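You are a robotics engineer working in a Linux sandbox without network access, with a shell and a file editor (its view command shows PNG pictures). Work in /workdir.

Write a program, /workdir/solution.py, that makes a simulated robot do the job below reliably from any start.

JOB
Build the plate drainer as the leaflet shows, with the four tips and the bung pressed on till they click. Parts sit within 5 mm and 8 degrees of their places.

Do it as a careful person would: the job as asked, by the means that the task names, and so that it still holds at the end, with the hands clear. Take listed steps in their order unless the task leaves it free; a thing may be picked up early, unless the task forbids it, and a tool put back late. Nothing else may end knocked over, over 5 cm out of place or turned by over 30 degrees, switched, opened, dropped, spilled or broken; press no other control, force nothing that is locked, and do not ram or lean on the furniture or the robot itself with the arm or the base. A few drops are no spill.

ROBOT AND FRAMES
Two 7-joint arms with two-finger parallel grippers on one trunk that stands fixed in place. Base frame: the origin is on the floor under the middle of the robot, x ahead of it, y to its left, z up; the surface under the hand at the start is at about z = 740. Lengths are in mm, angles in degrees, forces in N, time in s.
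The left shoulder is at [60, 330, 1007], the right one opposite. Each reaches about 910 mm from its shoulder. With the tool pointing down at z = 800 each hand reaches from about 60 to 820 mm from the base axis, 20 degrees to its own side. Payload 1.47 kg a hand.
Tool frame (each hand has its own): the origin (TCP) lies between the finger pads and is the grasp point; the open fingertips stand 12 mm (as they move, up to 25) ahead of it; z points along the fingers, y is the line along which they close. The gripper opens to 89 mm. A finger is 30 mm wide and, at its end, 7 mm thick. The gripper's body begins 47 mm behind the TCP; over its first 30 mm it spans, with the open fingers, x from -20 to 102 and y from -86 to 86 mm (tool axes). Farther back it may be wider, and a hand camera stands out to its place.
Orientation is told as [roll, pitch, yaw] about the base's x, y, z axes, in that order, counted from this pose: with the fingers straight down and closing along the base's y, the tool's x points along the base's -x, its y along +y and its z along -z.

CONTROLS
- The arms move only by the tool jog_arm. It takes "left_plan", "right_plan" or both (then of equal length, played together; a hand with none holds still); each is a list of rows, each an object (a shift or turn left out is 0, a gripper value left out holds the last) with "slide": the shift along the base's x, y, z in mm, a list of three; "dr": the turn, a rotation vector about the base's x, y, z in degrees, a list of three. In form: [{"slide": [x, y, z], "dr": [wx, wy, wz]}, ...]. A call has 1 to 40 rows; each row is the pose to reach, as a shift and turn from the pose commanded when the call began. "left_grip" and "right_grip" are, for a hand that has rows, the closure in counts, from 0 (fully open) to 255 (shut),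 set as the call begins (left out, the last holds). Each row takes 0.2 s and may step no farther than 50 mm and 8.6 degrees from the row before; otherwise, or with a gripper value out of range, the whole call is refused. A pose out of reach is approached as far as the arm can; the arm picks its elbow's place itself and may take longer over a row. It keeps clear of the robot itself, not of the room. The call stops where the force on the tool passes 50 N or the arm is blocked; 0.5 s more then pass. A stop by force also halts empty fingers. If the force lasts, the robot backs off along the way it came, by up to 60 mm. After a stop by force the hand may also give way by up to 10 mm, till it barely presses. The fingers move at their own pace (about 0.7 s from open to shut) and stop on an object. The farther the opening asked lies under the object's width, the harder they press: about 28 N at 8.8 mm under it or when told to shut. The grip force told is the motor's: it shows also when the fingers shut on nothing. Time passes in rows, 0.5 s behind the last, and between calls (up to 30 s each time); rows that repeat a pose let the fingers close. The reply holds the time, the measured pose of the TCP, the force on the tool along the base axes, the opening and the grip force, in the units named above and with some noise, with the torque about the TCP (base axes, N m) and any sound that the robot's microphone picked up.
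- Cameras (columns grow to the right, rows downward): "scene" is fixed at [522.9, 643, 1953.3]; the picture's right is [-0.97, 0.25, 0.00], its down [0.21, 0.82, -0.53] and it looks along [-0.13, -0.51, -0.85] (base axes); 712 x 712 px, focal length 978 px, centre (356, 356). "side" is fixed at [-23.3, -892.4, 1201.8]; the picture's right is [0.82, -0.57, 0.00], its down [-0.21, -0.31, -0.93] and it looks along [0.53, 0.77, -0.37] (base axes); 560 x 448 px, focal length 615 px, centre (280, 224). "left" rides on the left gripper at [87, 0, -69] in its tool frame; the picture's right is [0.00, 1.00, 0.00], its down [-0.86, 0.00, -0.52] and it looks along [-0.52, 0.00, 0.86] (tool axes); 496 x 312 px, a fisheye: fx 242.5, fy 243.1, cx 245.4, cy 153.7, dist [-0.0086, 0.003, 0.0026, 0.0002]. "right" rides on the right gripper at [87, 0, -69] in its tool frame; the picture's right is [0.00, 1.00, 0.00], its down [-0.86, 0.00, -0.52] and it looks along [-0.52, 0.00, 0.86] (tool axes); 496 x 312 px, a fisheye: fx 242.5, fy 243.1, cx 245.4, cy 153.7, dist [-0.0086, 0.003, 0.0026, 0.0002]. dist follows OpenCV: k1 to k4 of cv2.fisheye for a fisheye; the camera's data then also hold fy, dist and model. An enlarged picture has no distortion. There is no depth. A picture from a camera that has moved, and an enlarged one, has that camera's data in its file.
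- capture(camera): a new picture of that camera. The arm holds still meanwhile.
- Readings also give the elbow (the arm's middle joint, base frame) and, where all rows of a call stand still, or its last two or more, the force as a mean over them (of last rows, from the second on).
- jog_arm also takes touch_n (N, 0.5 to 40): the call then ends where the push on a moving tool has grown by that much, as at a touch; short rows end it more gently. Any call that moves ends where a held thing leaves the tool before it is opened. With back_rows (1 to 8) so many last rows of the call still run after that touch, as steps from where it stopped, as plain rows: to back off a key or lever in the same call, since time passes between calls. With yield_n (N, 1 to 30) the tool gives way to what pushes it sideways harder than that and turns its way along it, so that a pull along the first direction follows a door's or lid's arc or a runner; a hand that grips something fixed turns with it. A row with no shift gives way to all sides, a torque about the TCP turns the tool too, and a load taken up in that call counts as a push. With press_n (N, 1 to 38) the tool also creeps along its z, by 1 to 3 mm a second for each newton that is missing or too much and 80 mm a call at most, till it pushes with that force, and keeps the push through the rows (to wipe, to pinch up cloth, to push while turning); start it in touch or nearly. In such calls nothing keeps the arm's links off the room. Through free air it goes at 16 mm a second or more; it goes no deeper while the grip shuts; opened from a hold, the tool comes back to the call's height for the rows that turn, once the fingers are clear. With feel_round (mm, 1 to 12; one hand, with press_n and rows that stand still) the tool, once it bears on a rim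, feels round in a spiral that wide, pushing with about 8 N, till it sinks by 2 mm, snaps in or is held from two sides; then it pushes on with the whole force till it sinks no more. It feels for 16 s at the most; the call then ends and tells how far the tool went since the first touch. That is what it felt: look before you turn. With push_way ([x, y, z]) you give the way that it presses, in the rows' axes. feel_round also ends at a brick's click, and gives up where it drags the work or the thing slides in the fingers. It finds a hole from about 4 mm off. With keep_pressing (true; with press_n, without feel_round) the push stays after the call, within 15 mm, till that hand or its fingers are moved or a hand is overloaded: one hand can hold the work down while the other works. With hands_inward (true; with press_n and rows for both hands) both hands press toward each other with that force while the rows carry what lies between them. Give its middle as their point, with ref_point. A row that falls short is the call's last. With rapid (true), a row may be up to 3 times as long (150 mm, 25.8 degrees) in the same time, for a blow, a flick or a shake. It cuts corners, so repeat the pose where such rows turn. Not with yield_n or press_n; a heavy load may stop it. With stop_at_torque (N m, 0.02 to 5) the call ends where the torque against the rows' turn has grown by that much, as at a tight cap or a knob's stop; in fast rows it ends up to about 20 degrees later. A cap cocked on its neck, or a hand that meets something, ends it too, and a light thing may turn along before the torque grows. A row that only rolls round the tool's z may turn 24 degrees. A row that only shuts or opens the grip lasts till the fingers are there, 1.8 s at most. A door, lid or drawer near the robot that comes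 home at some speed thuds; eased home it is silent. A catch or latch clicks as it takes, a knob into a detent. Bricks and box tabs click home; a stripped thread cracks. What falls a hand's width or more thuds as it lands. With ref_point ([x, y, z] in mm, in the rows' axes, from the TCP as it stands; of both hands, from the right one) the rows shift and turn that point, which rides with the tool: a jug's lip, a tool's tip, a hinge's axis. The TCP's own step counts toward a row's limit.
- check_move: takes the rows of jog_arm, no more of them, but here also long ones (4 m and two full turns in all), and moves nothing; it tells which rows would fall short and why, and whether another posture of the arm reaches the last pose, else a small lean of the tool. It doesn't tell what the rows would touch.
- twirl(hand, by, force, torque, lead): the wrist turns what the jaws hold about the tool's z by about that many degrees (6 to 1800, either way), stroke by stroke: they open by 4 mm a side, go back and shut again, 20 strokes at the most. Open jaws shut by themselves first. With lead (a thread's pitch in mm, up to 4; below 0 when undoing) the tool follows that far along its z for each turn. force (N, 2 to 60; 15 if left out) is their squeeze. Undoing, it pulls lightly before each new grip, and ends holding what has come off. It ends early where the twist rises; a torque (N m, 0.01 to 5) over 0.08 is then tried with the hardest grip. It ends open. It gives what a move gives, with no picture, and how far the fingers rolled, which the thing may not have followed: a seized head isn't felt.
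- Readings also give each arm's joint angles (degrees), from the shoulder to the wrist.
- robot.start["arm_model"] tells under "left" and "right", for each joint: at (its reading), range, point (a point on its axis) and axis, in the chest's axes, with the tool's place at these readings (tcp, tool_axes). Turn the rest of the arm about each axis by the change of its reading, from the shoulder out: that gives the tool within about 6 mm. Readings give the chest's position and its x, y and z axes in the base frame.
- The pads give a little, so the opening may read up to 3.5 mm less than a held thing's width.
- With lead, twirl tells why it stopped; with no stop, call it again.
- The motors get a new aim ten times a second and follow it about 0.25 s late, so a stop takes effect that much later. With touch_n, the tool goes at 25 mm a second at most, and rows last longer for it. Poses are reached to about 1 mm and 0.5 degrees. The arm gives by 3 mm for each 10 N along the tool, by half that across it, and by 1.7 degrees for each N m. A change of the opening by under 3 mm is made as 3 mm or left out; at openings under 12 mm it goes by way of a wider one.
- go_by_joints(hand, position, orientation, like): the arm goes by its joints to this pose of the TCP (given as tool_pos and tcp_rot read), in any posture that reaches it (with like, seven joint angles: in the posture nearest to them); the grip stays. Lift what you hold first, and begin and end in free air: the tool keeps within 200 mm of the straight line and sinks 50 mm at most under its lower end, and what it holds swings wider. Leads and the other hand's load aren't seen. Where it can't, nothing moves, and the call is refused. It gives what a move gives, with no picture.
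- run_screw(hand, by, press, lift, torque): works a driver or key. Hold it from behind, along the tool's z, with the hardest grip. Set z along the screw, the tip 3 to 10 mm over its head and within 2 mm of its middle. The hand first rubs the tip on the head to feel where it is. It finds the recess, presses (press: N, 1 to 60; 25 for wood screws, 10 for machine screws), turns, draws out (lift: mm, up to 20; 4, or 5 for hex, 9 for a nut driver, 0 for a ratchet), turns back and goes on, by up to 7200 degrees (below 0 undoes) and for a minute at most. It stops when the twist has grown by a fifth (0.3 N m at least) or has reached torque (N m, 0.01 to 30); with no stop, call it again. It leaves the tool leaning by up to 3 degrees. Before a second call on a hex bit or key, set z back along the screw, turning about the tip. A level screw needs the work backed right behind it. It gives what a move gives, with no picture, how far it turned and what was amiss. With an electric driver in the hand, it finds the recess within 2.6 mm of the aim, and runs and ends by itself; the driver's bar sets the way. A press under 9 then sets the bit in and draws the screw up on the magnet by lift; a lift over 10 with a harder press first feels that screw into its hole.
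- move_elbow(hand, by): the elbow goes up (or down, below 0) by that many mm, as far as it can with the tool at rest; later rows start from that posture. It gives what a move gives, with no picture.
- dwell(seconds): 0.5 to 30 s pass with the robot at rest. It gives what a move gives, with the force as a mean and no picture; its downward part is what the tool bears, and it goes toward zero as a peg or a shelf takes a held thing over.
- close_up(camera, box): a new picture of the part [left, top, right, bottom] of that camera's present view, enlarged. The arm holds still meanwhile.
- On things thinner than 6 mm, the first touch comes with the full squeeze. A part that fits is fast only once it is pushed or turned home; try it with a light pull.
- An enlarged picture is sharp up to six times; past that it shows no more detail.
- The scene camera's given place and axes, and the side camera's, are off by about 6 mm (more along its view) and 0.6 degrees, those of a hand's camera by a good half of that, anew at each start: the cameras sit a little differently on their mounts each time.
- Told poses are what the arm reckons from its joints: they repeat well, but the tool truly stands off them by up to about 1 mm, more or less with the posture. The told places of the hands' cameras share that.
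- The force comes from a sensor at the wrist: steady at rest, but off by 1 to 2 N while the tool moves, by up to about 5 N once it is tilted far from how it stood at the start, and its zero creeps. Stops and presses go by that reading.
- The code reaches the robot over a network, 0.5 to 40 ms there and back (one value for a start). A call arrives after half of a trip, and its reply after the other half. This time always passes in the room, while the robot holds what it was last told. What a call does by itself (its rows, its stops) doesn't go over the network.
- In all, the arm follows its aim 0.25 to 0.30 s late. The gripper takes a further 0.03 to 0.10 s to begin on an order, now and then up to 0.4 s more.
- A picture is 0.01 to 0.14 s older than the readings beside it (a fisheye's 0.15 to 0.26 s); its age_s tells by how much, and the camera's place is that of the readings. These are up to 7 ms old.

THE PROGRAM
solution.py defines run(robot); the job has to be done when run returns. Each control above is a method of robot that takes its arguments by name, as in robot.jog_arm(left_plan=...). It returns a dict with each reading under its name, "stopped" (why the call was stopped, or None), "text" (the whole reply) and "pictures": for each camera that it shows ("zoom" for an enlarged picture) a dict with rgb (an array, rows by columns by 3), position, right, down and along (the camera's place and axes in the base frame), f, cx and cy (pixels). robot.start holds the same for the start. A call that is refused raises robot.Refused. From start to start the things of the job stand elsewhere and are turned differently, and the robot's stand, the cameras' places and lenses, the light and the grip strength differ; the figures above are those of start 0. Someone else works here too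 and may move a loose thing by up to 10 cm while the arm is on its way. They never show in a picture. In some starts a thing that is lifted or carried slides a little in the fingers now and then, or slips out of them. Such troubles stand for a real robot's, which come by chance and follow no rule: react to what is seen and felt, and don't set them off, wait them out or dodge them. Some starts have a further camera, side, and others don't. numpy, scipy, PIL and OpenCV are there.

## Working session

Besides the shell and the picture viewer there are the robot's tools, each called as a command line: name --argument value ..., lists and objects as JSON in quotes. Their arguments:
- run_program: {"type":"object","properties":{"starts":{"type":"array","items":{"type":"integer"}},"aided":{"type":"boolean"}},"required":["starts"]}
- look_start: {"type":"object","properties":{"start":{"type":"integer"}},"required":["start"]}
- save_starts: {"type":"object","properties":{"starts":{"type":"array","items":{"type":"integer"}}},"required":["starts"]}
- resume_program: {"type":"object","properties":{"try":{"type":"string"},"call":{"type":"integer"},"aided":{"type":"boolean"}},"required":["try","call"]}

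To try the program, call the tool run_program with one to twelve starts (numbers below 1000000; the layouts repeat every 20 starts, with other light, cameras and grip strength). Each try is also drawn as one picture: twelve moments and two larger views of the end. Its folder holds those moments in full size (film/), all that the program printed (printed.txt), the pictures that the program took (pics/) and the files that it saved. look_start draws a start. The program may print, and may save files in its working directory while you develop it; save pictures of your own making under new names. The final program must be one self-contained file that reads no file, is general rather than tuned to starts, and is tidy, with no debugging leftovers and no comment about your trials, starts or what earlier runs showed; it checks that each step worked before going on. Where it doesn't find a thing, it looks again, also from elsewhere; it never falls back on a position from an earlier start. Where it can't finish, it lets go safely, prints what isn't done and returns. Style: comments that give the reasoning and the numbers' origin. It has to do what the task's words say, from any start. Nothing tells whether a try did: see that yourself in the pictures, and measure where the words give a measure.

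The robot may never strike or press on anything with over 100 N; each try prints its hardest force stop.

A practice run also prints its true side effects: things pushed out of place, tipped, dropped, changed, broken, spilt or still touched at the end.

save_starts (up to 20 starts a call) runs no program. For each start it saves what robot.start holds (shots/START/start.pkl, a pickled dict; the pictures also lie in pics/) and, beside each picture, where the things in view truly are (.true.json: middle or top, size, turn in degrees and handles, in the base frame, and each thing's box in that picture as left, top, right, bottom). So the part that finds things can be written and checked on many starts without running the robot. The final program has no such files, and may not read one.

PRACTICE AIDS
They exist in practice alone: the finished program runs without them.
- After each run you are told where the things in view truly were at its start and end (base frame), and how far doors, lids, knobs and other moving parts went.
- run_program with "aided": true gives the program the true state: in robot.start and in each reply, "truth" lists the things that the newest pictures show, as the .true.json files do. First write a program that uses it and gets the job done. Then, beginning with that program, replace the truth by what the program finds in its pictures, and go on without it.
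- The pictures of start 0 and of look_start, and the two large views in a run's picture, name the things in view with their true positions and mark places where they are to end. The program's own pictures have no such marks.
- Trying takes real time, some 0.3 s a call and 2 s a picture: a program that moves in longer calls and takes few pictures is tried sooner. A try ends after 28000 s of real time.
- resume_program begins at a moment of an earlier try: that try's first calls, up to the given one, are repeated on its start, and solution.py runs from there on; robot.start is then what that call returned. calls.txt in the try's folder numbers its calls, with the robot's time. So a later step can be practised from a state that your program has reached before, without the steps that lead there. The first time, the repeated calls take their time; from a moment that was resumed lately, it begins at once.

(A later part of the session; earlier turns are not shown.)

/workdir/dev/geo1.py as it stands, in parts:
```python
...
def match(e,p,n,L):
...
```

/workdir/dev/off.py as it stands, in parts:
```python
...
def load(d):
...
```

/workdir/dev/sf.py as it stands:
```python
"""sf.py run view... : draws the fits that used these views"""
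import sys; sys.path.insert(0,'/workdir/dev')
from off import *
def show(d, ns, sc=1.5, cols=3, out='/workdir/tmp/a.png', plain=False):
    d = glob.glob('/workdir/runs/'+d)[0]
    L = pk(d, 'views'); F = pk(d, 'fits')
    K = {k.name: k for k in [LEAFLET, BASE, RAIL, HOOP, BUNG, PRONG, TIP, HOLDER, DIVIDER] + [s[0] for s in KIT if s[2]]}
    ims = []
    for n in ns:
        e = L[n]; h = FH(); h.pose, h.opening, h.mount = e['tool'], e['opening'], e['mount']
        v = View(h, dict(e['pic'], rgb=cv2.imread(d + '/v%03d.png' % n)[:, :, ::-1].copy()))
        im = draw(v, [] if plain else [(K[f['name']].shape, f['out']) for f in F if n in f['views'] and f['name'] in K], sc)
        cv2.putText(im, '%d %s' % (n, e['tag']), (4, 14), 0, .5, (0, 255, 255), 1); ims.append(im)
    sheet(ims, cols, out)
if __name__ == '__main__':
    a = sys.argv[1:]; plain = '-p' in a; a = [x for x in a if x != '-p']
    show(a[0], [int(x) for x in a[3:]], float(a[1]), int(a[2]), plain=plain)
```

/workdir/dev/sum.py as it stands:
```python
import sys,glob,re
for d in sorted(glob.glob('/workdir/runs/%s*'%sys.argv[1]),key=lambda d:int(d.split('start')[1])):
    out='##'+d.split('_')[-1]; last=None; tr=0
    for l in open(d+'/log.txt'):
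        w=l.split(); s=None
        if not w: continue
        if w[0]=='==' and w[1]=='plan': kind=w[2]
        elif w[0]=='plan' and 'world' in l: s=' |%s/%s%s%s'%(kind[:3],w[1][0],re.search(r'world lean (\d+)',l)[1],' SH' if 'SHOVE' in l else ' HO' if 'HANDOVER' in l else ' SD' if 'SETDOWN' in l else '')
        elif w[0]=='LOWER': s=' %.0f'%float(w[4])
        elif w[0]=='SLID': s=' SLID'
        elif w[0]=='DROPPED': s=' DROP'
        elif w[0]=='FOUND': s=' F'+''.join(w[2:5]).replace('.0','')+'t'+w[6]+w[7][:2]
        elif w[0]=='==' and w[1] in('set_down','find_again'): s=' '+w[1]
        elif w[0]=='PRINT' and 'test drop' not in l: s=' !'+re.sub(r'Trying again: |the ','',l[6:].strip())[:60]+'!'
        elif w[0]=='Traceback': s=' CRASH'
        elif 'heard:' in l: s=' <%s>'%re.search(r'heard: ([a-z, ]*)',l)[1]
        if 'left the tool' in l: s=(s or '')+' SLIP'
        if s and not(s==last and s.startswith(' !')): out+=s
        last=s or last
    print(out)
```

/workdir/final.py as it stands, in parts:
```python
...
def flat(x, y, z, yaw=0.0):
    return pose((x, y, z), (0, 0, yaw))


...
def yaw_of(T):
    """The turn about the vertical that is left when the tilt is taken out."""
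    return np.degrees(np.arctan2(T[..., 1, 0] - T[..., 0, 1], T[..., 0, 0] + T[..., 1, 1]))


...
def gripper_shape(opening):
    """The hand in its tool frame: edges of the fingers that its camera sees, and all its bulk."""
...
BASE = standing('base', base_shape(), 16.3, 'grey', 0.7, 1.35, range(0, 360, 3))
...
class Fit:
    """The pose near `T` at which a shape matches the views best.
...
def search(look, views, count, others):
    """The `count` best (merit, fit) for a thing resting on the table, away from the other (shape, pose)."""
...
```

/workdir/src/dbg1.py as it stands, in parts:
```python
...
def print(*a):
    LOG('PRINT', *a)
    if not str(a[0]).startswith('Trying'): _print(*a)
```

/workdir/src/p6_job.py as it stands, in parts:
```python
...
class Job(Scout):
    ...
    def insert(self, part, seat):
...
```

run_program --starts '[36,42,45,47,48,50,54,55,56,57,58,59]'

```text
start 36: the program ran to its end; ended at 934 s after 697 calls; force stops 0; side effects: none; picture: runs/031_start36/film.png
truly, at the start (base frame, mm): drip base middle [554.0, 2.0, 754.0], turned -92.0 degrees; hoop rail middle [391.0, 121.0, 751.0], turned -97.0 degrees; hoop rail middle [386.0, -140.0, 751.0], turned 97.0 degrees; plate hoop middle [458.0, 280.0, 798.0], turned 0.0 degrees; plate hoop middle [492.0, 280.0, 798.0], turned 0.0 degrees; plate hoop middle [526.0, 280.0, 798.0], turned 0.0 degrees; plate hoop middle [560.0, 280.0, 798.0], turned 0.0 degrees; plate hoop middle [594.0, 280.0, 798.0], turned 0.0 degrees; plate hoop middle [628.0, 280.0, 798.0], turned 0.0 degrees; glass prong middle [533.0, -217.0, 801.0], turned -90.0 degrees; glass prong middle [577.0, -218.0, 801.0], turned -90.0 degrees; glass prong middle [621.0, -218.0, 801.0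], turned -90.0 degrees; glass prong middle [665.0, -218.0, 801.0], turned -90.0 degrees; cutlery holder middle [792.0, -261.0, 784.0], turned 73.0 degrees; cutlery divider middle [520.0, -298.0, 795.0], turned -101.0 degrees; cutlery divider middle [555.0, -305.0, 795.0], turned -101.0 degrees
truly, at the end (base frame, mm): drip base middle [555.0, 2.0, 754.0], turned -92.0 degrees; hoop rail middle [558.0, 40.0, 758.0], turned -92.0 degrees; hoop rail middle [474.0, 43.0, 758.0], turned 88.0 degrees; plate hoop middle [514.0, -35.0, 801.0], turned 88.0 degrees; plate hoop middle [515.0, -3.0, 801.0], turned 88.0 degrees; plate hoop middle [516.0, 29.0, 801.0], turned 88.0 degrees; plate hoop middle [517.0, 55.0, 801.0], turned 88.0 degrees; plate hoop middle [519.0, 88.0, 801.0], turned 88.0 degrees; plate hoop middle [519.0, 117.0, 801.0], turned 88.0 degrees; glass prong middle [628.0, 131.0, 804.0], turned -108.0 degrees; glass prong middle [623.0, 4.0, 804.0], turned -32.0 degrees; glass prong middle [620.0, -60.0, 804.0], turned -77.0 degrees; glass prong middle [625.0, 67.0, 804.0], turned -47.0 degrees; cutlery holder middle [513.0, -113.0, 791.0], turned 88.0 degrees; cutlery divider middle [497.0, -113.0, 802.0], turned -92.0 degrees; cutlery divider middle [528.0, -114.0, 802.0], turned -92.0 degrees
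The plate drainer is built.

start 42: the program ran to its end; ended at 1373 s after 970 calls; force stops 0; side effects: none; picture: runs/031_start42/film.png
truly, at the start (base frame, mm): drip base middle [583.0, -93.0, 754.0], turned -89.0 degrees; hoop rail middle [379.0, 16.0, 751.0], turned -93.0 degrees; hoop rail middle [354.0, -247.0, 751.0], turned -107.0 degrees; plate hoop middle [468.0, 151.0, 798.0], turned 7.0 degrees; plate hoop middle [502.0, 155.0, 798.0], turned 7.0 degrees; plate hoop middle [536.0, 159.0, 798.0], turned 7.0 degrees; plate hoop middle [570.0, 163.0, 798.0], turned 7.0 degrees; plate hoop middle [603.0, 167.0, 798.0], turned 7.0 degrees; plate hoop middle [637.0, 171.0, 798.0], turned 7.0 degrees; glass prong middle [502.0, -312.0, 801.0], turned -88.0 degrees; glass prong middle [546.0, -311.0, 801.0], turned -88.0 degrees; glass prong middle [590.0, -310.0, 801.0], turned -88.0 degrees; glass prong middle [634.0, -308.0, 801.0], turned -88.0 degrees; cutlery holder middle [744.0, -403.0, 784.0], turned -177.0 degrees; cutlery divider middle [458.0, -408.0, 795.0], turned -75.0 degrees; cutlery divider middle [493.0, -399.0, 795.0], turned -75.0 degrees
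truly, at the end (base frame, mm): drip base middle [583.0, -93.0, 754.0], turned -89.0 degrees; hoop rail middle [585.0, -55.0, 758.0], turned -89.0 degrees; hoop rail middle [501.0, -55.0, 758.0], turned -89.0 degrees; plate hoop middle [544.0, -130.0, 801.0], turned -89.0 degrees; plate hoop middle [544.0, -100.0, 801.0], turned -89.0 degrees; plate hoop middle [543.0, -70.0, 801.0], turned 90.0 degrees; plate hoop middle [543.0, -40.0, 801.0], turned 90.0 degrees; plate hoop middle [543.0, -10.0, 801.0], turned 90.0 degrees; plate hoop middle [542.0, 22.0, 801.0], turned 90.0 degrees; glass prong middle [651.0, -24.0, 804.0], turned -29.0 degrees; glass prong middle [652.0, -152.0, 804.0], turned -74.0 degrees; glass prong middle [651.0, -88.0, 804.0], turned -74.0 degrees; glass prong middle [650.0, 40.0, 804.0], turned -44.0 degrees; cutlery holder middle [549.0, -209.0, 791.0], turned -89.0 degrees; cutlery divider middle [534.0, -209.0, 802.0], turned 91.0 degrees; cutlery divider middle [565.0, -208.0, 802.0], turned 91.0 degrees
The plate drainer is built.

start 45: the program ran to its end; ended at 946 s after 695 calls; force stops 0; side effects: none; picture: runs/031_start45/film.png
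truly, at the start (base frame, mm): drip base middle [610.0, -20.0, 754.0], turned -79.0 degrees; hoop rail middle [436.0, 87.0, 751.0], turned -89.0 degrees; hoop rail middle [393.0, -202.0, 751.0], turned -76.0 degrees; plate hoop middle [508.0, 230.0, 798.0], turned 0.0 degrees; plate hoop middle [542.0, 230.0, 798.0], turned 0.0 degrees; plate hoop middle [576.0, 230.0, 798.0], turned 0.0 degrees; plate hoop middle [610.0, 230.0, 798.0], turned 0.0 degrees; plate hoop middle [644.0, 230.0, 798.0], turned 0.0 degrees; plate hoop middle [678.0, 230.0, 798.0], turned 0.0 degrees; glass prong middle [528.0, -244.0, 801.0], turned -86.0 degrees; glass prong middle [572.0, -241.0, 801.0], turned -86.0 degrees; glass prong middle [616.0, -238.0, 801.0], turned -86.0 degrees; glass prong middle [660.0, -235.0, 801.0], turned -86.0 degrees; cutlery holder middle [659.0, -352.0, 784.0], turned 177.0 degrees; cutlery divider middle [488.0, -351.0, 795.0], turned -70.0 degrees; cutlery divider middle [522.0, -339.0, 795.0], turned -70.0 degrees
truly, at the end (base frame, mm): drip base middle [610.0, -20.0, 754.0], turned -79.0 degrees; hoop rail middle [522.0, 2.0, 758.0], turned -79.0 degrees; hoop rail middle [605.0, 18.0, 758.0], turned -79.0 degrees; plate hoop middle [578.0, -64.0, 801.0], turned 101.0 degrees; plate hoop middle [572.0, -32.0, 801.0], turned 101.0 degrees; plate hoop middle [566.0, -5.0, 801.0], turned 101.0 degrees; plate hoop middle [560.0, 25.0, 801.0], turned 101.0 degrees; plate hoop middle [555.0, 52.0, 801.0], turned 101.0 degrees; plate hoop middle [549.0, 84.0, 801.0], turned 101.0 degrees; glass prong middle [652.0, 122.0, 804.0], turned -140.0 degrees; glass prong middle [676.0, -3.0, 804.0], turned -19.0 degrees; glass prong middle [688.0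, -66.0, 804.0], turned -18.0 degrees; glass prong middle [664.0, 59.0, 804.0], turned -51.0 degrees; cutlery holder middle [597.0, -141.0, 791.0], turned 101.0 degrees; cutlery divider middle [582.0, -145.0, 802.0], turned 101.0 degrees; cutlery divider middle [612.0, -139.0, 802.0], turned 101.0 degrees
The plate drainer is built.

start 47: the program ran to its end; ended at 745 s after 593 calls; force stops 0; side effects: none; picture: runs/031_start47/film.png
truly, at the start (base frame, mm): drip base middle [446.0, 122.0, 754.0], turned -94.0 degrees; hoop rail middle [288.0, 229.0, 751.0], turned -83.0 degrees; hoop rail middle [272.0, -11.0, 751.0], turned -99.0 degrees; plate hoop middle [389.0, 394.0, 798.0], turned 2.0 degrees; plate hoop middle [423.0, 396.0, 798.0], turned 2.0 degrees; plate hoop middle [457.0, 397.0, 798.0], turned 2.0 degrees; plate hoop middle [491.0, 398.0, 798.0], turned 2.0 degrees; plate hoop middle [525.0, 400.0, 798.0], turned 2.0 degrees; plate hoop middle [559.0, 401.0, 798.0], turned 2.0 degrees; glass prong middle [402.0, -95.0, 801.0], turned -92.0 degrees; glass prong middle [446.0, -97.0, 801.0], turned -92.0 degrees; glass prong middle [490.0, -99.0, 801.0], turned -92.0 degrees; glass prong middle [534.0, -101.0, 801.0], turned -92.0 degrees; cutlery holder middle [540.0, -192.0, 784.0], turned -113.0 degrees; cutlery divider middle [313.0, -193.0, 795.0], turned -71.0 degrees; cutlery divider middle [347.0, -181.0, 795.0], turned -71.0 degrees
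truly, at the end (base frame, mm): drip base middle [430.0, 97.0, 754.0], turned -94.0 degrees; hoop rail middle [434.0, 135.0, 758.0], turned -93.0 degrees; hoop rail middle [351.0, 140.0, 758.0], turned -93.0 degrees; plate hoop middle [396.0, 212.0, 801.0], turned -94.0 degrees; plate hoop middle [396.0, 183.0, 801.0], turned -94.0 degrees; plate hoop middle [394.0, 153.0, 801.0], turned -94.0 degrees; plate hoop middle [392.0, 122.0, 801.0], turned -94.0 degrees; plate hoop middle [390.0, 91.0, 801.0], turned -94.0 degrees; plate hoop middle [388.0, 62.0, 801.0], turned -94.0 degrees; glass prong middle [506.0, 224.0, 804.0], turned -78.0 degrees; glass prong middle [502.0, 160.0, 804.0], turned -79.0 degrees; glass prong middle [498.0, 97.0, 804.0], turned -94.0 degrees; glass prong middle [494.0, 33.0, 804.0], turned -78.0 degrees; cutlery holder middle [387.0, -16.0, 791.0], turned -94.0 degrees; cutlery divider middle [402.0, -17.0, 802.0], turned -94.0 degrees; cutlery divider middle [373.0, -16.0, 802.0], turned -93.0 degrees
The plate drainer is built.

start 48: the program ran to its end; ended at 790 s after 623 calls; force stops 0; side effects: none; picture: runs/031_start48/film.png
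truly, at the start (base frame, mm): drip base middle [440.0, 105.0, 754.0], turned -92.0 degrees; hoop rail middle [241.0, 185.0, 751.0], turned -89.0 degrees; hoop rail middle [264.0, -53.0, 751.0], turned 98.0 degrees; plate hoop middle [332.0, 362.0, 798.0], turned -5.0 degrees; plate hoop middle [366.0, 359.0, 798.0], turned -5.0 degrees; plate hoop middle [400.0, 356.0, 798.0], turned -5.0 degrees; plate hoop middle [434.0, 353.0, 798.0], turned -5.0 degrees; plate hoop middle [467.0, 351.0, 798.0], turned -5.0 degrees; plate hoop middle [501.0, 348.0, 798.0], turned -5.0 degrees; glass prong middle [341.0, -100.0, 801.0], turned -95.0 degrees; glass prong middle [385.0, -104.0, 801.0], turned -95.0 degrees; glass prong middle [429.0, -107.0, 801.0], turned -95.0 degrees; glass prong middle [473.0, -111.0, 801.0], turned -95.0 degrees; cutlery holder middle [517.0, -188.0, 784.0], turned 85.0 degrees; cutlery divider middle [367.0, -209.0, 795.0], turned -77.0 degrees; cutlery divider middle [402.0, -200.0, 795.0], turned -77.0 degrees
truly, at the end (base frame, mm): drip base middle [440.0, 105.0, 754.0], turned -92.0 degrees; hoop rail middle [360.0, 146.0, 758.0], turned -92.0 degrees; hoop rail middle [444.0, 143.0, 758.0], turned 88.0 degrees; plate hoop middle [405.0, 220.0, 801.0], turned -92.0 degrees; plate hoop middle [404.0, 190.0, 801.0], turned -92.0 degrees; plate hoop middle [403.0, 160.0, 801.0], turned -92.0 degrees; plate hoop middle [402.0, 130.0, 801.0], turned -92.0 degrees; plate hoop middle [401.0, 100.0, 801.0], turned -92.0 degrees; plate hoop middle [400.0, 71.0, 801.0], turned -92.0 degrees; glass prong middle [507.0, 43.0, 804.0], turned -77.0 degrees; glass prong middle [508.0, 107.0, 804.0], turned -92.0 degrees; glass prong middle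 [511.0, 171.0, 804.0], turned -77.0 degrees; glass prong middle [513.0, 235.0, 804.0], turned -77.0 degrees; cutlery holder middle [400.0, -9.0, 791.0], turned 88.0 degrees; cutlery divider middle [385.0, -8.0, 802.0], turned -92.0 degrees; cutlery divider middle [415.0, -9.0, 802.0], turned -92.0 degrees
The plate drainer is built.

start 50: the program ran to its end; ended at 758 s after 581 calls; force stops 0; side effects: none; picture: runs/031_start50/film.png
truly, at the start (base frame, mm): drip base middle [571.0, -8.0, 754.0], turned -91.0 degrees; hoop rail middle [373.0, 190.0, 751.0], turned 84.0 degrees; hoop rail middle [395.0, -162.0, 751.0], turned -96.0 degrees; plate hoop middle [464.0, 257.0, 798.0], turned 0.0 degrees; plate hoop middle [498.0, 256.0, 798.0], turned 0.0 degrees; plate hoop middle [532.0, 256.0, 798.0], turned 0.0 degrees; plate hoop middle [566.0, 256.0, 798.0], turned 0.0 degrees; plate hoop middle [600.0, 256.0, 798.0], turned 0.0 degrees; plate hoop middle [634.0, 256.0, 798.0], turned 0.0 degrees; glass prong middle [490.0, -206.0, 801.0], turned -94.0 degrees; glass prong middle [534.0, -210.0, 801.0], turned -94.0 degrees; glass prong middle [578.0, -213.0, 801.0], turned -94.0 degrees; glass prong middle [622.0, -216.0, 801.0], turned -94.0 degrees; cutlery holder middle [739.0, -280.0, 784.0], turned -92.0 degrees; cutlery divider middle [458.0, -296.0, 795.0], turned -99.0 degrees; cutlery divider middle [494.0, -302.0, 795.0], turned -99.0 degrees
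truly, at the end (base frame, mm): drip base middle [571.0, -8.0, 754.0], turned -91.0 degrees; hoop rail middle [489.0, 31.0, 758.0], turned 89.0 degrees; hoop rail middle [573.0, 30.0, 758.0], turned -91.0 degrees; plate hoop middle [530.0, -45.0, 801.0], turned 89.0 degrees; plate hoop middle [531.0, -14.0, 801.0], turned 89.0 degrees; plate hoop middle [531.0, 16.0, 801.0], turned 89.0 degrees; plate hoop middle [531.0, 46.0, 801.0], turned 90.0 degrees; plate hoop middle [532.0, 76.0, 801.0], turned 89.0 degrees; plate hoop middle [532.0, 106.0, 801.0], turned 89.0 degrees; glass prong middle [640.0, 123.0, 804.0], turned -31.0 degrees; glass prong middle [639.0, -5.0, 804.0], turned 27.0 degrees; glass prong middle [638.0, -69.0, 804.0], turned -75.0 degrees; glass prong middle [640.0, 59.0, 804.0], turned -46.0 degrees; cutlery holder middle [533.0, -124.0, 791.0], turned -91.0 degrees; cutlery divider middle [518.0, -124.0, 802.0], turned -92.0 degrees; cutlery divider middle [548.0, -125.0, 802.0], turned -92.0 degrees
The plate drainer is built.

start 54: the program ran to its end; ended at 911 s after 693 calls; force stops 0; side effects: none; picture: runs/031_start54/film.png
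truly, at the start (base frame, mm): drip base middle [480.0, 122.0, 754.0], turned -93.0 degrees; hoop rail middle [305.0, 256.0, 751.0], turned -90.0 degrees; hoop rail middle [317.0, -67.0, 751.0], turned -93.0 degrees; plate hoop middle [370.0, 397.0, 798.0], turned -9.0 degrees; plate hoop middle [403.0, 392.0, 798.0], turned -9.0 degrees; plate hoop middle [437.0, 387.0, 798.0], turned -9.0 degrees; plate hoop middle [471.0, 382.0, 798.0], turned -9.0 degrees; plate hoop middle [504.0, 377.0, 798.0], turned -9.0 degrees; plate hoop middle [538.0, 372.0, 798.0], turned -9.0 degrees; glass prong middle [403.0, -91.0, 801.0], turned -94.0 degrees; glass prong middle [447.0, -94.0, 801.0], turned -94.0 degrees; glass prong middle [490.0, -97.0, 801.0], turned -94.0 degrees; glass prong middle [534.0, -101.0, 801.0], turned -94.0 degrees; cutlery holder middle [635.0, -191.0, 784.0], turned 155.0 degrees; cutlery divider middle [379.0, -177.0, 795.0], turned -94.0 degrees; cutlery divider middle [415.0, -180.0, 795.0], turned -94.0 degrees
truly, at the end (base frame, mm): drip base middle [480.0, 122.0, 754.0], turned -93.0 degrees; hoop rail middle [401.0, 164.0, 758.0], turned 87.0 degrees; hoop rail middle [484.0, 160.0, 758.0], turned -93.0 degrees; plate hoop middle [447.0, 237.0, 801.0], turned -92.0 degrees; plate hoop middle [445.0, 209.0, 801.0], turned -93.0 degrees; plate hoop middle [444.0, 177.0, 801.0], turned -93.0 degrees; plate hoop middle [442.0, 147.0, 801.0], turned -93.0 degrees; plate hoop middle [440.0, 117.0, 801.0], turned -93.0 degrees; plate hoop middle [439.0, 87.0, 801.0], turned -93.0 degrees; glass prong middle [554.0, 251.0, 804.0], turned -63.0 degrees; glass prong middle [551.0, 187.0, 804.0], turned -78.0 degrees; glass prong middle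 [548.0, 123.0, 804.0], turned -78.0 degrees; glass prong middle [545.0, 58.0, 804.0], turned -78.0 degrees; cutlery holder middle [438.0, 8.0, 791.0], turned 88.0 degrees; cutlery divider middle [453.0, 7.0, 802.0], turned -92.0 degrees; cutlery divider middle [424.0, 8.0, 802.0], turned -93.0 degrees
The plate drainer is built.

start 55: the program ran to its end; ended at 723 s after 566 calls; force stops 0; side effects: none; picture: runs/031_start55/film.png
truly, at the start (base frame, mm): drip base middle [432.0, 69.0, 754.0], turned -97.0 degrees; hoop rail middle [223.0, 95.0, 751.0], turned -90.0 degrees; hoop rail middle [269.0, -21.0, 751.0], turned -87.0 degrees; plate hoop middle [350.0, 321.0, 798.0], turned -1.0 degrees; plate hoop middle [384.0, 320.0, 798.0], turned -1.0 degrees; plate hoop middle [418.0, 319.0, 798.0], turned -1.0 degrees; plate hoop middle [452.0, 319.0, 798.0], turned -1.0 degrees; plate hoop middle [486.0, 318.0, 798.0], turned -1.0 degrees; plate hoop middle [520.0, 317.0, 798.0], turned -1.0 degrees; glass prong middle [376.0, -143.0, 801.0], turned -95.0 degrees; glass prong middle [420.0, -147.0, 801.0], turned -95.0 degrees; glass prong middle [464.0, -151.0, 801.0], turned -95.0 degrees; glass prong middle [507.0, -155.0, 801.0], turned -95.0 degrees; cutlery holder middle [532.0, -297.0, 784.0], turned -38.0 degrees; cutlery divider middle [303.0, -260.0, 795.0], turned -86.0 degrees; cutlery divider middle [339.0, -257.0, 795.0], turned -86.0 degrees
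truly, at the end (base frame, mm): drip base middle [432.0, 69.0, 754.0], turned -97.0 degrees; hoop rail middle [439.0, 107.0, 758.0], turned -97.0 degrees; hoop rail middle [356.0, 118.0, 758.0], turned -97.0 degrees; plate hoop middle [407.0, 185.0, 801.0], turned 82.0 degrees; plate hoop middle [403.0, 158.0, 801.0], turned 82.0 degrees; plate hoop middle [400.0, 128.0, 801.0], turned 83.0 degrees; plate hoop middle [396.0, 98.0, 801.0], turned 82.0 degrees; plate hoop middle [392.0, 68.0, 801.0], turned 82.0 degrees; plate hoop middle [387.0, 39.0, 801.0], turned 82.0 degrees; glass prong middle [516.0, 192.0, 804.0], turned -82.0 degrees; glass prong middle [508.0, 128.0, 804.0], turned -83.0 degrees; glass prong middle [499.0, 65.0, 804.0], turned -97.0 degrees; glass prong middle [491.0, 1.0, 804.0], turned -82.0 degrees; cutlery holder middle [381.0, -41.0, 791.0], turned -97.0 degrees; cutlery divider middle [395.0, -43.0, 802.0], turned -97.0 degrees; cutlery divider middle [366.0, -39.0, 802.0], turned -97.0 degrees
The plate drainer is built.

start 56: the program ran to its end; ended at 788 s after 607 calls; force stops 0; side effects: none; picture: runs/031_start56/film.png
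truly, at the start (base frame, mm): drip base middle [554.0, 2.0, 754.0], turned -92.0 degrees; hoop rail middle [391.0, 121.0, 751.0], turned -97.0 degrees; hoop rail middle [386.0, -140.0, 751.0], turned 97.0 degrees; plate hoop middle [458.0, 280.0, 798.0], turned 0.0 degrees; plate hoop middle [492.0, 280.0, 798.0], turned 0.0 degrees; plate hoop middle [526.0, 280.0, 798.0], turned 0.0 degrees; plate hoop middle [560.0, 280.0, 798.0], turned 0.0 degrees; plate hoop middle [594.0, 280.0, 798.0], turned 0.0 degrees; plate hoop middle [628.0, 280.0, 798.0], turned 0.0 degrees; glass prong middle [533.0, -217.0, 801.0], turned -90.0 degrees; glass prong middle [577.0, -218.0, 801.0], turned -90.0 degrees; glass prong middle [621.0, -218.0, 801.0], turned -90.0 degrees; glass prong middle [665.0, -218.0, 801.0], turned -90.0 degrees; cutlery holder middle [792.0, -261.0, 784.0], turned 73.0 degrees; cutlery divider middle [520.0, -298.0, 795.0], turned -101.0 degrees; cutlery divider middle [555.0, -305.0, 795.0], turned -101.0 degrees
truly, at the end (base frame, mm): drip base middle [555.0, 2.0, 754.0], turned -92.0 degrees; hoop rail middle [559.0, 40.0, 758.0], turned -92.0 degrees; hoop rail middle [475.0, 43.0, 758.0], turned 88.0 degrees; plate hoop middle [514.0, -35.0, 801.0], turned 88.0 degrees; plate hoop middle [515.0, -1.0, 801.0], turned 88.0 degrees; plate hoop middle [516.0, 26.0, 801.0], turned 88.0 degrees; plate hoop middle [517.0, 55.0, 801.0], turned 88.0 degrees; plate hoop middle [519.0, 85.0, 801.0], turned 88.0 degrees; plate hoop middle [520.0, 115.0, 801.0], turned 88.0 degrees; glass prong middle [628.0, 131.0, 804.0], turned -107.0 degrees; glass prong middle [622.0, 4.0, 804.0], turned -32.0 degrees; glass prong middle [620.0, -61.0, 804.0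], turned -77.0 degrees; glass prong middle [625.0, 67.0, 804.0], turned -46.0 degrees; cutlery holder middle [514.0, -113.0, 791.0], turned 88.0 degrees; cutlery divider middle [500.0, -112.0, 802.0], turned -92.0 degrees; cutlery divider middle [530.0, -114.0, 802.0], turned -92.0 degrees
The plate drainer is built.

start 57: the program ran to its end; ended at 724 s after 561 calls; force stops 0; side effects: none; picture: runs/031_start57/film.png
truly, at the start (base frame, mm): drip base middle [557.0, -82.0, 754.0], turned -96.0 degrees; hoop rail middle [386.0, 85.0, 751.0], turned -99.0 degrees; hoop rail middle [341.0, -250.0, 751.0], turned -96.0 degrees; plate hoop middle [458.0, 196.0, 798.0], turned -4.0 degrees; plate hoop middle [492.0, 193.0, 798.0], turned -4.0 degrees; plate hoop middle [526.0, 191.0, 798.0], turned -4.0 degrees; plate hoop middle [560.0, 188.0, 798.0], turned -4.0 degrees; plate hoop middle [593.0, 186.0, 798.0], turned -4.0 degrees; plate hoop middle [627.0, 183.0, 798.0], turned -4.0 degrees; glass prong middle [563.0, -303.0, 801.0], turned -85.0 degrees; glass prong middle [607.0, -299.0, 801.0], turned -85.0 degrees; glass prong middle [651.0, -295.0, 801.0], turned -85.0 degrees; glass prong middle [695.0, -291.0, 801.0], turned -85.0 degrees; cutlery holder middle [634.0, -396.0, 784.0], turned 37.0 degrees; cutlery divider middle [431.0, -399.0, 795.0], turned -91.0 degrees; cutlery divider middle [467.0, -400.0, 795.0], turned -91.0 degrees
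truly, at the end (base frame, mm): drip base middle [557.0, -82.0, 754.0], turned -96.0 degrees; hoop rail middle [563.0, -45.0, 758.0], turned -96.0 degrees; hoop rail middle [480.0, -36.0, 758.0], turned -96.0 degrees; plate hoop middle [514.0, -115.0, 801.0], turned 85.0 degrees; plate hoop middle [517.0, -83.0, 801.0], turned 84.0 degrees; plate hoop middle [520.0, -55.0, 801.0], turned 84.0 degrees; plate hoop middle [523.0, -26.0, 801.0], turned 84.0 degrees; plate hoop middle [526.0, 2.0, 801.0], turned 84.0 degrees; plate hoop middle [529.0, 34.0, 801.0], turned 84.0 degrees; glass prong middle [617.0, -147.0, 804.0], turned -66.0 degrees; glass prong middle [625.0, -85.0, 804.0], turned -65.0 degrees; glass prong middle [631.0, -21.0, 804.0], turned -65.0 degrees; glass prong middle [638.0, 42.0, 804.0], turned -66.0 degrees; cutlery holder middle [510.0, -194.0, 791.0], turned 84.0 degrees; cutlery divider middle [525.0, -196.0, 802.0], turned 84.0 degrees; cutlery divider middle [495.0, -193.0, 802.0], turned 84.0 degrees
The plate drainer is built.

start 58: the program ran to its end; ended at 735 s after 572 calls; force stops 0; side effects: none; picture: runs/031_start58/film.png
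truly, at the start (base frame, mm): drip base middle [485.0, 50.0, 754.0], turned -90.0 degrees; hoop rail middle [314.0, 280.0, 751.0], turned -98.0 degrees; hoop rail middle [277.0, -57.0, 751.0], turned -85.0 degrees; plate hoop middle [403.0, 357.0, 798.0], turned 5.0 degrees; plate hoop middle [437.0, 360.0, 798.0], turned 5.0 degrees; plate hoop middle [471.0, 364.0, 798.0], turned 5.0 degrees; plate hoop middle [505.0, 367.0, 798.0], turned 5.0 degrees; plate hoop middle [539.0, 370.0, 798.0], turned 5.0 degrees; plate hoop middle [573.0, 373.0, 798.0], turned 5.0 degrees; glass prong middle [397.0, -155.0, 801.0], turned -90.0 degrees; glass prong middle [441.0, -155.0, 801.0], turned -90.0 degrees; glass prong middle [485.0, -155.0, 801.0], turned -90.0 degrees; glass prong middle [529.0, -155.0, 801.0], turned -90.0 degrees; cutlery holder middle [652.0, -204.0, 784.0], turned 123.0 degrees; cutlery divider middle [466.0, -246.0, 795.0], turned -80.0 degrees; cutlery divider middle [502.0, -240.0, 795.0], turned -80.0 degrees
truly, at the end (base frame, mm): drip base middle [485.0, 49.0, 754.0], turned -90.0 degrees; hoop rail middle [403.0, 87.0, 758.0], turned -90.0 degrees; hoop rail middle [487.0, 88.0, 758.0], turned -90.0 degrees; plate hoop middle [446.0, 163.0, 801.0], turned 90.0 degrees; plate hoop middle [445.0, 132.0, 801.0], turned 90.0 degrees; plate hoop middle [445.0, 102.0, 801.0], turned 90.0 degrees; plate hoop middle [445.0, 72.0, 801.0], turned 91.0 degrees; plate hoop middle [445.0, 43.0, 801.0], turned 90.0 degrees; plate hoop middle [445.0, 11.0, 801.0], turned 90.0 degrees; glass prong middle [553.0, 182.0, 804.0], turned -75.0 degrees; glass prong middle [553.0, 118.0, 804.0], turned -90.0 degrees; glass prong middle [553.0, -10.0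, 804.0], turned -75.0 degrees; glass prong middle [553.0, 53.0, 804.0], turned -75.0 degrees; cutlery holder middle [450.0, -67.0, 791.0], turned 90.0 degrees; cutlery divider middle [436.0, -67.0, 802.0], turned -90.0 degrees; cutlery divider middle [466.0, -67.0, 802.0], turned -89.0 degrees
The plate drainer is built.

start 59: the program ran to its end; ended at 886 s after 656 calls; force stops 0; side effects: none; picture: runs/031_start59/film.png
truly, at the start (base frame, mm): drip base middle [502.0, -95.0, 754.0], turned -89.0 degrees; hoop rail middle [283.0, -26.0, 751.0], turned -88.0 degrees; hoop rail middle [314.0, -295.0, 751.0], turned 114.0 degrees; plate hoop middle [432.0, 193.0, 798.0], turned 2.0 degrees; plate hoop middle [466.0, 194.0, 798.0], turned 2.0 degrees; plate hoop middle [500.0, 195.0, 798.0], turned 2.0 degrees; plate hoop middle [534.0, 197.0, 798.0], turned 2.0 degrees; plate hoop middle [568.0, 198.0, 798.0], turned 2.0 degrees; plate hoop middle [602.0, 199.0, 798.0], turned 2.0 degrees; glass prong middle [438.0, -307.0, 801.0], turned -90.0 degrees; glass prong middle [482.0, -308.0, 801.0], turned -90.0 degrees; glass prong middle [526.0, -308.0, 801.0], turned -90.0 degrees; glass prong middle [570.0, -308.0, 801.0], turned -90.0 degrees; cutlery holder middle [545.0, -446.0, 784.0], turned 68.0 degrees; cutlery divider middle [401.0, -401.0, 795.0], turned -89.0 degrees; cutlery divider middle [437.0, -400.0, 795.0], turned -89.0 degrees
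truly, at the end (base frame, mm): drip base middle [502.0, -95.0, 754.0], turned -89.0 degrees; hoop rail middle [504.0, -57.0, 758.0], turned -89.0 degrees; hoop rail middle [420.0, -58.0, 758.0], turned 91.0 degrees; plate hoop middle [463.0, -133.0, 801.0], turned 91.0 degrees; plate hoop middle [463.0, -103.0, 801.0], turned 91.0 degrees; plate hoop middle [462.0, -71.0, 801.0], turned 91.0 degrees; plate hoop middle [462.0, -41.0, 801.0], turned 91.0 degrees; plate hoop middle [461.0, -15.0, 801.0], turned 91.0 degrees; plate hoop middle [461.0, 19.0, 801.0], turned 91.0 degrees; glass prong middle [571.0, -154.0, 804.0], turned -74.0 degrees; glass prong middle [571.0, -90.0, 804.0], turned -59.0 degrees; glass prong middle [569.0, -26.0, 804.0], turned -59.0 degrees; glass prong middle [569.0, 38.0, 804.0], turned -66.0 degrees; cutlery holder middle [331.0, 21.0, 784.0], turned 150.0 degrees; cutlery divider middle [401.0, -401.0, 795.0], turned -89.0 degrees; cutlery divider middle [437.0, -400.0, 795.0], turned -89.0 degrees
Stopped: the base was not found again. Not put in: 1 x holder, 2 x divider
```

```bash
cd /workdir; python3 dev/sum.py 031 | grep 'start36\|start42\|start59\|start45\|start54' | cut -c1-900; python3 dev/sum.py 031 | awk '{print $1, gsub(/<snap>/,"")}' | tr '\n' ' '; sed -n '/== plan holder/,$p' runs/031_start59/log.txt | grep -v '^   [lr] t' | cut -c1-200 | head -60; sed -n '/    def find_again/,/    def locate/p;/    def find(/,/    def tell_bung/p' src/p6_job.py
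```

```text
##start36 |rai/r0 SLIP SLIP !right hand did not arrive (stopped in row 14 (right hand): h! SLIP F[522,54,763]t177fa |rai/r3 15 -0 |rai/l0 0 |hoo/l0 -1 |hoo/l0 -0 |hoo/l0 -1 |hoo/l0 15 14 14 15 -3 |hoo/l0 -0 |hoo/l0 0 |bun/r0 9 <snap> |pro/l12 1 |pro/r12 19 -0 |pro/r12 -0 |pro/r0 0 |tip/l0 7 <snap> |tip/r12 8 <snap> |tip/r12 SLIP SLIP !right hand did not arrive (stopped in row 8 (right hand): he! SLIP F[435,202,748]t92fa |tip/r0 HO 6 <snap> |tip/l15 8 <snap> |hol/r15 13 -0 |div/r0 5 5 5 F[498,-113,802]t1se |div/r0 0 !The plate drainer is built.!
##start42 |rai/r0 -0 |rai/l0 0 |hoo/r0 -0 |hoo/r0 0 |hoo/l0 -1 |hoo/l0 -1 |hoo/l0 -0 |hoo/l0 1 |bun/r15 10 <snap> |pro/r12 -0 |pro/r12 19 20 -1 |pro/r0 -0 |pro/r0 19 -0 |tip/r12 8 <snap> |tip/l12 7 <snap> |tip/r12 7 <snap> |tip/r0 7 <snap> |hol/r0 12 -0 |div/r0 0 |div/r0 SLIP SLIP !right hand did not arrive (stopped in row 1 (right hand): he! SLIP F[615,-269,752]t90fa |div/r7 SH F[632,-270,752]t90fa |div/r15 SH F[641,-273,751]t89fa |div/r7 SH F[686,-277,741]t90fa |div/r0 SH F[686,-277,742]t90fa |div/r15 SH F[652,-308,744]t88fa |div/r0 HO !right hand did not arrive (stopped in row 3 (right hand): fo! |div/r7 SH F[652,-308,744]t87fa |div/r0 HO !right hand did not arrive (stopped in row 3 (right hand): fo! |div/r0 HO !right hand did not arrive (stopped in row 3 (right hand): fo! |div/r8 HO 1 !The plate drainer is built.!
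##start45 |rai/l0 0 |rai/r0 -0 |hoo/l0 -1 |hoo/l0 -0 |hoo/l0 -1 |hoo/l0 -1 |hoo/l0 0 |hoo/l0 -0 |bun/r15 8 <snap> |pro/l24 -0 |pro/r12 1 |pro/r12 20 -0 |pro/r12 -0 |tip/l0 SLIP SLIP !left hand did not arrive (stopped in row 8 (left hand): held! SLIP F[541,312,748]t92fa |tip/l15 SD set_down F[447,-45,749]t0st |tip/l0 8 <snap> |tip/l12 7 <snap> |tip/r12 8 <snap> |tip/r24 7 <snap> |hol/r0 13 13 13 13 -0 |div/r0 0 |div/r0 8 8 8 F[612,-139,801]t1se !The plate drainer is built.!
##start54 |rai/l0 -0 |rai/r0 SLIP SLIP !right hand did not arrive (stopped in row 8 (right hand): he! SLIP F[348,226,753]t98fa |rai/l11 HO 15 0 |hoo/l0 -1 |hoo/l0 -1 |hoo/l0 -1 |hoo/l0 -1 |hoo/l0 SLIP SLIP !left hand did not arrive (stopped in row 12 (left hand): hel! SLIP F[429,280,761]t74fa |hoo/l12 HO -2 |hoo/l0 -1 |bun/r0 9 <snap> |pro/l0 0 |pro/l0 -0 |pro/l0 -1 |pro/r0 -0 |tip/l0 7 <snap> |tip/r12 8 <snap> |tip/l15 8 <snap> |tip/r32 7 <snap> |hol/r0 -0 |div/r0 80 80 80 0 |div/l0 -0 !The plate drainer is built.!
##start59 |rai/l0 0 |rai/l0 SLIP SLIP !left hand did not arrive (stopped in row 10 (left hand): hel! SLIP F[311,-252,751]t180fa |rai/l0 0 |hoo/l0 -1 |hoo/l0 -0 |hoo/l0 -3 |hoo/l0 -0 |hoo/l0 16 -2 |hoo/l0 0 |bun/r0 8 <snap> |pro/r0 -0 |pro/r0 1 |pro/r0 20 0 |pro/r0 0 |tip/r0 !tip is not in fingers as it was.! set_down F[342,-27,748]t92fa |tip/l5 HO 6 <snap> |tip/r0 7 <snap> |tip/r12 8 <snap> |tip/r0 8 <snap> |hol/r0 find_again !Stopped: base was not found again. Not put in: 1 x holder, 2! set_down
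##start36 5 ##start42 5 ##start45 5 ##start47 5 ##start48 5 ##start50 5 ##start54 5 ##start55 5 ##start56 5 ##start57 5 ##start58 5 ##start59 5 == plan holder t=788
   snap 21
   plan right cost 1.0 lean 0 at [544.0, -446.0, 740.0] w 56 world lean 0  0.0s
== pick holder t=788
   look v152 right pick holder
     fit holder [152] sup 0.93 n 195 [-0.4, -0.2, -0.8, 0.1, 0.1, -0.4]
   look v153 right pick holder
     fit holder [153] sup 0.89 n 206 [0.6, -0.5, -2.1, 0.0, -0.0, 0.1]
   look v154 right pick holder
     fit holder [154] sup 0.22 n 123 [-2.7, -0.2, -0.7, 0.3, -0.2, 0.1]
     fit holder [154] sup 0.35 n 149 [5.9, -0.1, -0.5, -0.0, -0.0, 0.0]
     fit holder [154] sup 0.36 n 155 [8.4, -0.3, -0.3, 0.2, 0.3, 0.0]
     fit holder [154] sup 0.35 n 153 [-5.7, -0.2, -0.3, 0.1, -0.3, -0.0]
     fit holder [154] sup 0.23 n 180 [-4.5, -0.1, -0.6, -0.0, 0.0, 0.0]
     fit holder [154] sup 0.73 n 194 [14.9, -0.2, -0.6, -0.2, 0.0, -0.1]
     fit holder [154] sup 0.73 n 194 [-0.1, -0.2, -0.6, -0.2, 0.0, -0.1]
     fit holder [154] sup 0.52 n 188 [-13.5, -0.0, -0.8, -0.2, -1.2, 0.0]
     fit holder [154] sup 0.23 n 189 [-7.5, -0.2, -0.7, 0.0, 0.2, -0.0]
     fit holder [154] sup 0.23 n 138 [-4.9, -0.2, -0.8, 0.0, 0.1, -0.1]
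     fit holder [154] sup 0.28 n 102 [1.4, -0.2, -0.6, 0.0, 0.1, -0.1]
     fit holder [154] sup 0.24 n 92 [-2.7, -0.2, -0.5, -0.0, 0.2, -0.1]
     fit holder [154] sup 0.35 n 72 [2.7, -0.0, 0.0, 0.0, -0.0, -0.0]
== insert holder t=797
   look v155 right insert holder
     fit base [155] sup 0.50 n 199 [-0.4, 0.0, -0.2, 0.0, 0.0, 0.1]
== find_again base t=802
== survey  t=802
   look v156 left survey 
   look v157 left survey 
   look v158 right survey 
   look v159 right survey 
  search grey 16.3 [('1.25/0.50', [504, -96, 741, 0, 0, -89])]
== survey  t=816
   look v160 left survey 
   look v161 left survey 
   look v162 left survey 
   look v163 right survey 
   look v164 right survey 
   look v165 right survey 
  search grey 16.3 [('1.14/0.46', [504, -95, 740, 0, 0, -89])]
PRINT Stopped: the base was not found again. Not put in: 1 x holder, 2 x divider
== set_down holder t=844
    def find(self, kind, count, views, ignore=()):
        """Poses of up to `count` things of a kind. If the views do not show them all, more are added to them."""
        others = self.scene.others(*[t for t in self.scene.things if t in ignore or t.parent in ignore])
        for places in (SECOND_SURVEY, None):
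            if kind is BUNG:
                found = self.tell_bung(search(kind.look, views, 4, others))
            else:
                found = [fit.pose for merit, fit in search(kind.look, views, count, others)
                         if merit > kind.look.merit - (0 if places else 0.15)]
            if len(found) == count or not places:
                return found
            views += self.survey(places)

    def tell_bung(self, guesses):
    def find_again(self, thing):
        """The base or a stand is not where it was: search the table anew."""
        found = self.find(thing.kind, 1, self.survey(SURVEY), [thing])
        if not found:
            raise Hopeless(f'the {thing.kind.name} was not found again')
        thing.put(found[0], None)

    def locate(self, part):
```

```bash
cd /workdir; python3 dev/sf.py 031_start59 1.2 2 155 158; cat > tmp/st.py <<'E'
import glob,re,collections,numpy as np
D=collections.defaultdict(list)
for f in sorted(glob.glob('runs/02[48]_*/log.txt')+glob.glob('runs/031_*/log.txt')+glob.glob('runs/02[5-7]_*/log.txt')):
    tag='';nv=0
    for l in open(f):
        m=re.match(r'\s+look v(\d+) (\w+) (.*)',l)
        if m: tag=m[3].strip(); continue
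        m=re.match(r'\s+fit ([a-z ]+) \[([\d, ]+)\] sup ([\d.]+) n (\d+)',l)
        if m and (tag.startswith('insert') or tag.startswith('inspect') or (tag.startswith('pick') and 'stand' in m[1])):
            if m[1]=='base' and ',' in m[2] and tag.startswith('insert'): continue
            if m[1]=='base' or 'stand' in m[1]: D[m[1],tag].append((float(m[3]),f[5:-8]))
for k,v in sorted(D.items()):
    v.sort(); print(k,len(v),'median %.2f'%v[len(v)//2][0],v[:5])
E
python3 tmp/st.py; grep -n "^BASE\|STAND\b.*=\|standing(" src/p1b_kit.py | cut -c1-170; sed -n '/^def search/,/^def [a-rt-z]/p' src/p2b_search.py
```

```text
('base', 'insert bung') 69 median 0.76 [(0.59, '026_start3'), (0.59, '026_start3'), (0.6, '026_start3'), (0.6, '026_start3'), (0.6, '026_start3')]
('base', 'insert divider') 92 median 0.74 [(0.59, '024_start51'), (0.65, '028_start39'), (0.66, '024_start51'), (0.67, '024_start64'), (0.67, '028_start3')]
('base', 'insert holder') 52 median 0.66 [(0.5, '031_start59'), (0.55, '025_start2'), (0.55, '028_start39'), (0.56, '024_start22'), (0.56, '026_start0')]
('base', 'insert hoop') 278 median 0.83 [(0.7, '025_start12'), (0.72, '024_start27'), (0.72, '028_start103'), (0.73, '024_start64'), (0.74, '024_start51')]
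('base', 'insert prong') 182 median 0.76 [(0.62, '024_start51'), (0.63, '031_start58'), (0.67, '024_start51'), (0.67, '028_start103'), (0.67, '028_start3')]
('base', 'insert rail') 95 median 0.84 [(0.72, '028_start34'), (0.73, '024_start51'), (0.73, '028_start3'), (0.74, '026_start3'), (0.74, '028_start103')]
('base', 'insert tip') 194 median 0.72 [(0.56, '024_start27'), (0.61, '024_start51'), (0.61, '028_start35'), (0.61, '031_start59'), (0.62, '028_start39')]
('base', 'inspect') 41 median 0.67 [(0.61, '024_start27'), (0.61, '024_start64'), (0.61, '028_start39'), (0.62, '026_start5'), (0.62, '028_start3')]
('divider stand', 'pick divider') 88 median 0.74 [(0.57, '028_start35'), (0.59, '024_start27'), (0.62, '024_start51'), (0.63, '028_start39'), (0.64, '024_start44')]
('hoop stand', 'pick hoop') 277 median 0.82 [(0.1, '028_start36'), (0.62, '028_start103'), (0.62, '028_start41'), (0.63, '028_start103'), (0.63, '028_start35')]
('prong stand', 'pick prong') 184 median 0.82 [(0.55, '024_start28'), (0.55, '031_start48'), (0.58, '028_start35'), (0.6, '024_start25'), (0.6, '024_start27')]
97:def standing(name, shape, *look, **more):
104:LEAFLET = standing('leaflet', leaflet_shape(), 1, 'grey', 0.3, 1.15, range(-40, 41, 2))
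105:BASE = standing('base', base_shape(), 16.3, 'grey', 0.7, 1.35, range(0, 360, 3))
106:RAIL = standing('rail', rail_shape(), 21.3, 'wood', 0.5, 1.35, range(0, 180, 2), reversible=True,
111:BUNG = standing('bung', bung_shape(), 21, 'dark', 0.3, 0.55, turns=24, twins=ANY_SIDE, press=24,
118:TIP = standing('tip', tip_shape(), 15.3, 'teal', 0.1, 0.9, turns=24, twins=ANY_SIDE, press=15,
122:HOLDER = standing('holder', holder_shape(), 87.3, 'teal', 0.6, 1.2, range(0, 180, 4), twins=[(0, a, 0) for a in (90, 180, 270)],
def search(look, views, count, others):
    """The `count` best (merit, fit) for a thing resting on the table, away from the other (shape, pose)."""
    layers = overhead(views, look, others)
    best, best_yaw = np.zeros(GRID.shape[:2], np.float32), np.zeros(GRID.shape[:2])
    for yaw in look.yaws:
        pattern, half = stencil(look, yaw)
        score = cv2.matchTemplate(cv2.copyMakeBorder(layers, *[half] * 4, cv2.BORDER_CONSTANT), pattern, cv2.TM_CCORR)
        best_yaw[score > best] = yaw
        best = np.maximum(best, score)
    for shape, T in others:
        paint(best, apply(T, shape.edges[:, :3]), 0)
    found = []
    for _ in range(count + 5):
        cell = np.unravel_index(best.argmax(), best.shape)
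        play = (2, 2, 0.5, 0, 0, 1.5 * (len(look.yaws) > 1))
        fit = Fit(look.shape, flat(*GRID[cell], TABLE, best_yaw[cell]), views, play, others=others)
        found.append((best[cell] + fit.support, fit))
        best[norm(GRID - GRID[cell], axis=2) < (18 if len(look.yaws) == 1 else 32)] = 0
    chosen = []
    for merit, fit in sorted(found, key=lambda entry: -entry[0]):
        middle = apply(fit.pose, [look.shape.solids[0, :3]])
        if all(look.shape.distance(apply(inv(other.pose), middle)) > 8 for _, other in chosen):
            chosen.append((merit, fit))
    return chosen[:count]


def calibrate(hand, base, sights, finger_views):
```

View /workdir/tmp/a.png

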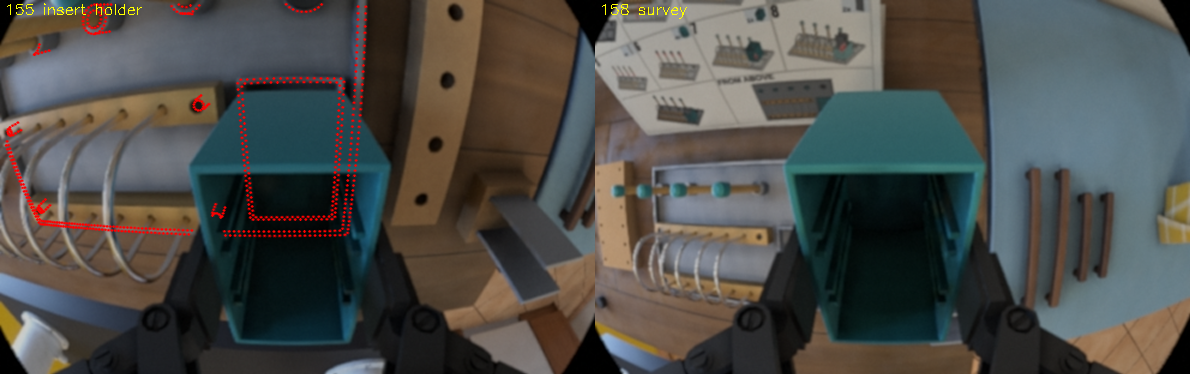

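```bash
cd /workdir; cat > tmp/o4.py <<'E'
import sys; sys.path.insert(0,'/workdir/tmp'); from b1 import *
rng=np.random.default_rng(1); R=collections.defaultdict(list); M=[]
SH={k.name:k.shape for k in KINDS.values()}
for d in sorted(glob.glob('runs/031*'))[::2]:
    H,V=load(d); S=pk(d,'snaps')[0]
    for n,h in H.items(): h.grey=S['grey'][n]; h.mount=[v for v in V if v.hand is h][-1].e['mount']
    for f in pk(d,'fits'):
        v=V[f['views'][0]]
        if f['name']=='base' and len(f['views'])==1 and v.tag.startswith('insert'):
            others=[(SH[n] if n else gripper_shape(v.e['opening']),T) for n,T in f['others']]
            for k in range(3):
                a=rng.uniform(0,6.28) if k else np.radians(yaw_of(f['T'])+90*rng.integers(4)); r=rng.uniform(12,60)
                T=flat(r*np.cos(a),r*np.sin(a),0)@f['T']
                g=Fit(BASE.shape,T,[v],f['play'],T,others)
                if norm((g.pose-f['out'])[:3,3])>4: R[v.tag,k>0].append(g.support)
        if f['name']=='base' and v.tag.startswith('inspect'):
            vs=[V[i] for i in f['views']]
            M.append([(round(m,2),round(norm((g.pose-f['out'])[:3,3]))) for m,g in search(BASE.look,vs,2,[])])
for k,v in sorted(R.items()): print(k,len(v),np.round(np.percentile(v,[50,90,99,100]),2))
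print(M)
E
python3 tmp/o4.py; grep -n "measure_on_table(" src/p6_job.py
```

```text
('insert bung', False) 6 [0.37 0.51 0.51 0.51]
('insert bung', True) 14 [0.15 0.28 0.3  0.3 ]
('insert divider', False) 13 [0.39 0.44 0.46 0.46]
('insert divider', True) 26 [0.23 0.44 0.53 0.55]
('insert holder', False) 7 [0.25 0.36 0.39 0.39]
('insert holder', True) 14 [0.2  0.44 0.47 0.48]
('insert hoop', False) 37 [0.32 0.46 0.52 0.53]
('insert hoop', True) 73 [0.27 0.48 0.59 0.63]
('insert prong', False) 23 [0.28 0.36 0.43 0.45]
('insert prong', True) 47 [0.17 0.34 0.44 0.46]
('insert rail', False) 12 [0.28 0.56 0.65 0.66]
('insert rail', True) 24 [0.27 0.57 0.62 0.63]
('insert tip', False) 25 [0.26 0.38 0.53 0.54]
('insert tip', True) 50 [0.21 0.41 0.61 0.63]
[[(np.float64(1.18), 0), (np.float64(0.82), 72)], [(np.float64(1.17), 0), (np.float64(0.74), 47)], [(np.float64(1.11), 0), (np.float64(0.72), 38)], [(np.float64(1.17), 0), (np.float64(0.81), 43)], [(np.float64(1.11), 0), (np.float64(0.79), 74)], [(np.float64(1.12), 0), (np.float64(0.8), 74)]]
204:    def measure_on_table(self, thing, views, least=0.5):
281:        if stand is not None and not self.measure_on_table(stand, [hand.look()], 0.35):
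288:            there = self.measure_on_table(part, views, 0.4)
481:        if not self.measure_on_table(self.base, [wide]):
491:                self.measure_on_table(host, [wide, *close])
649:        if not self.measure_on_table(self.base, views, 0.35):
```

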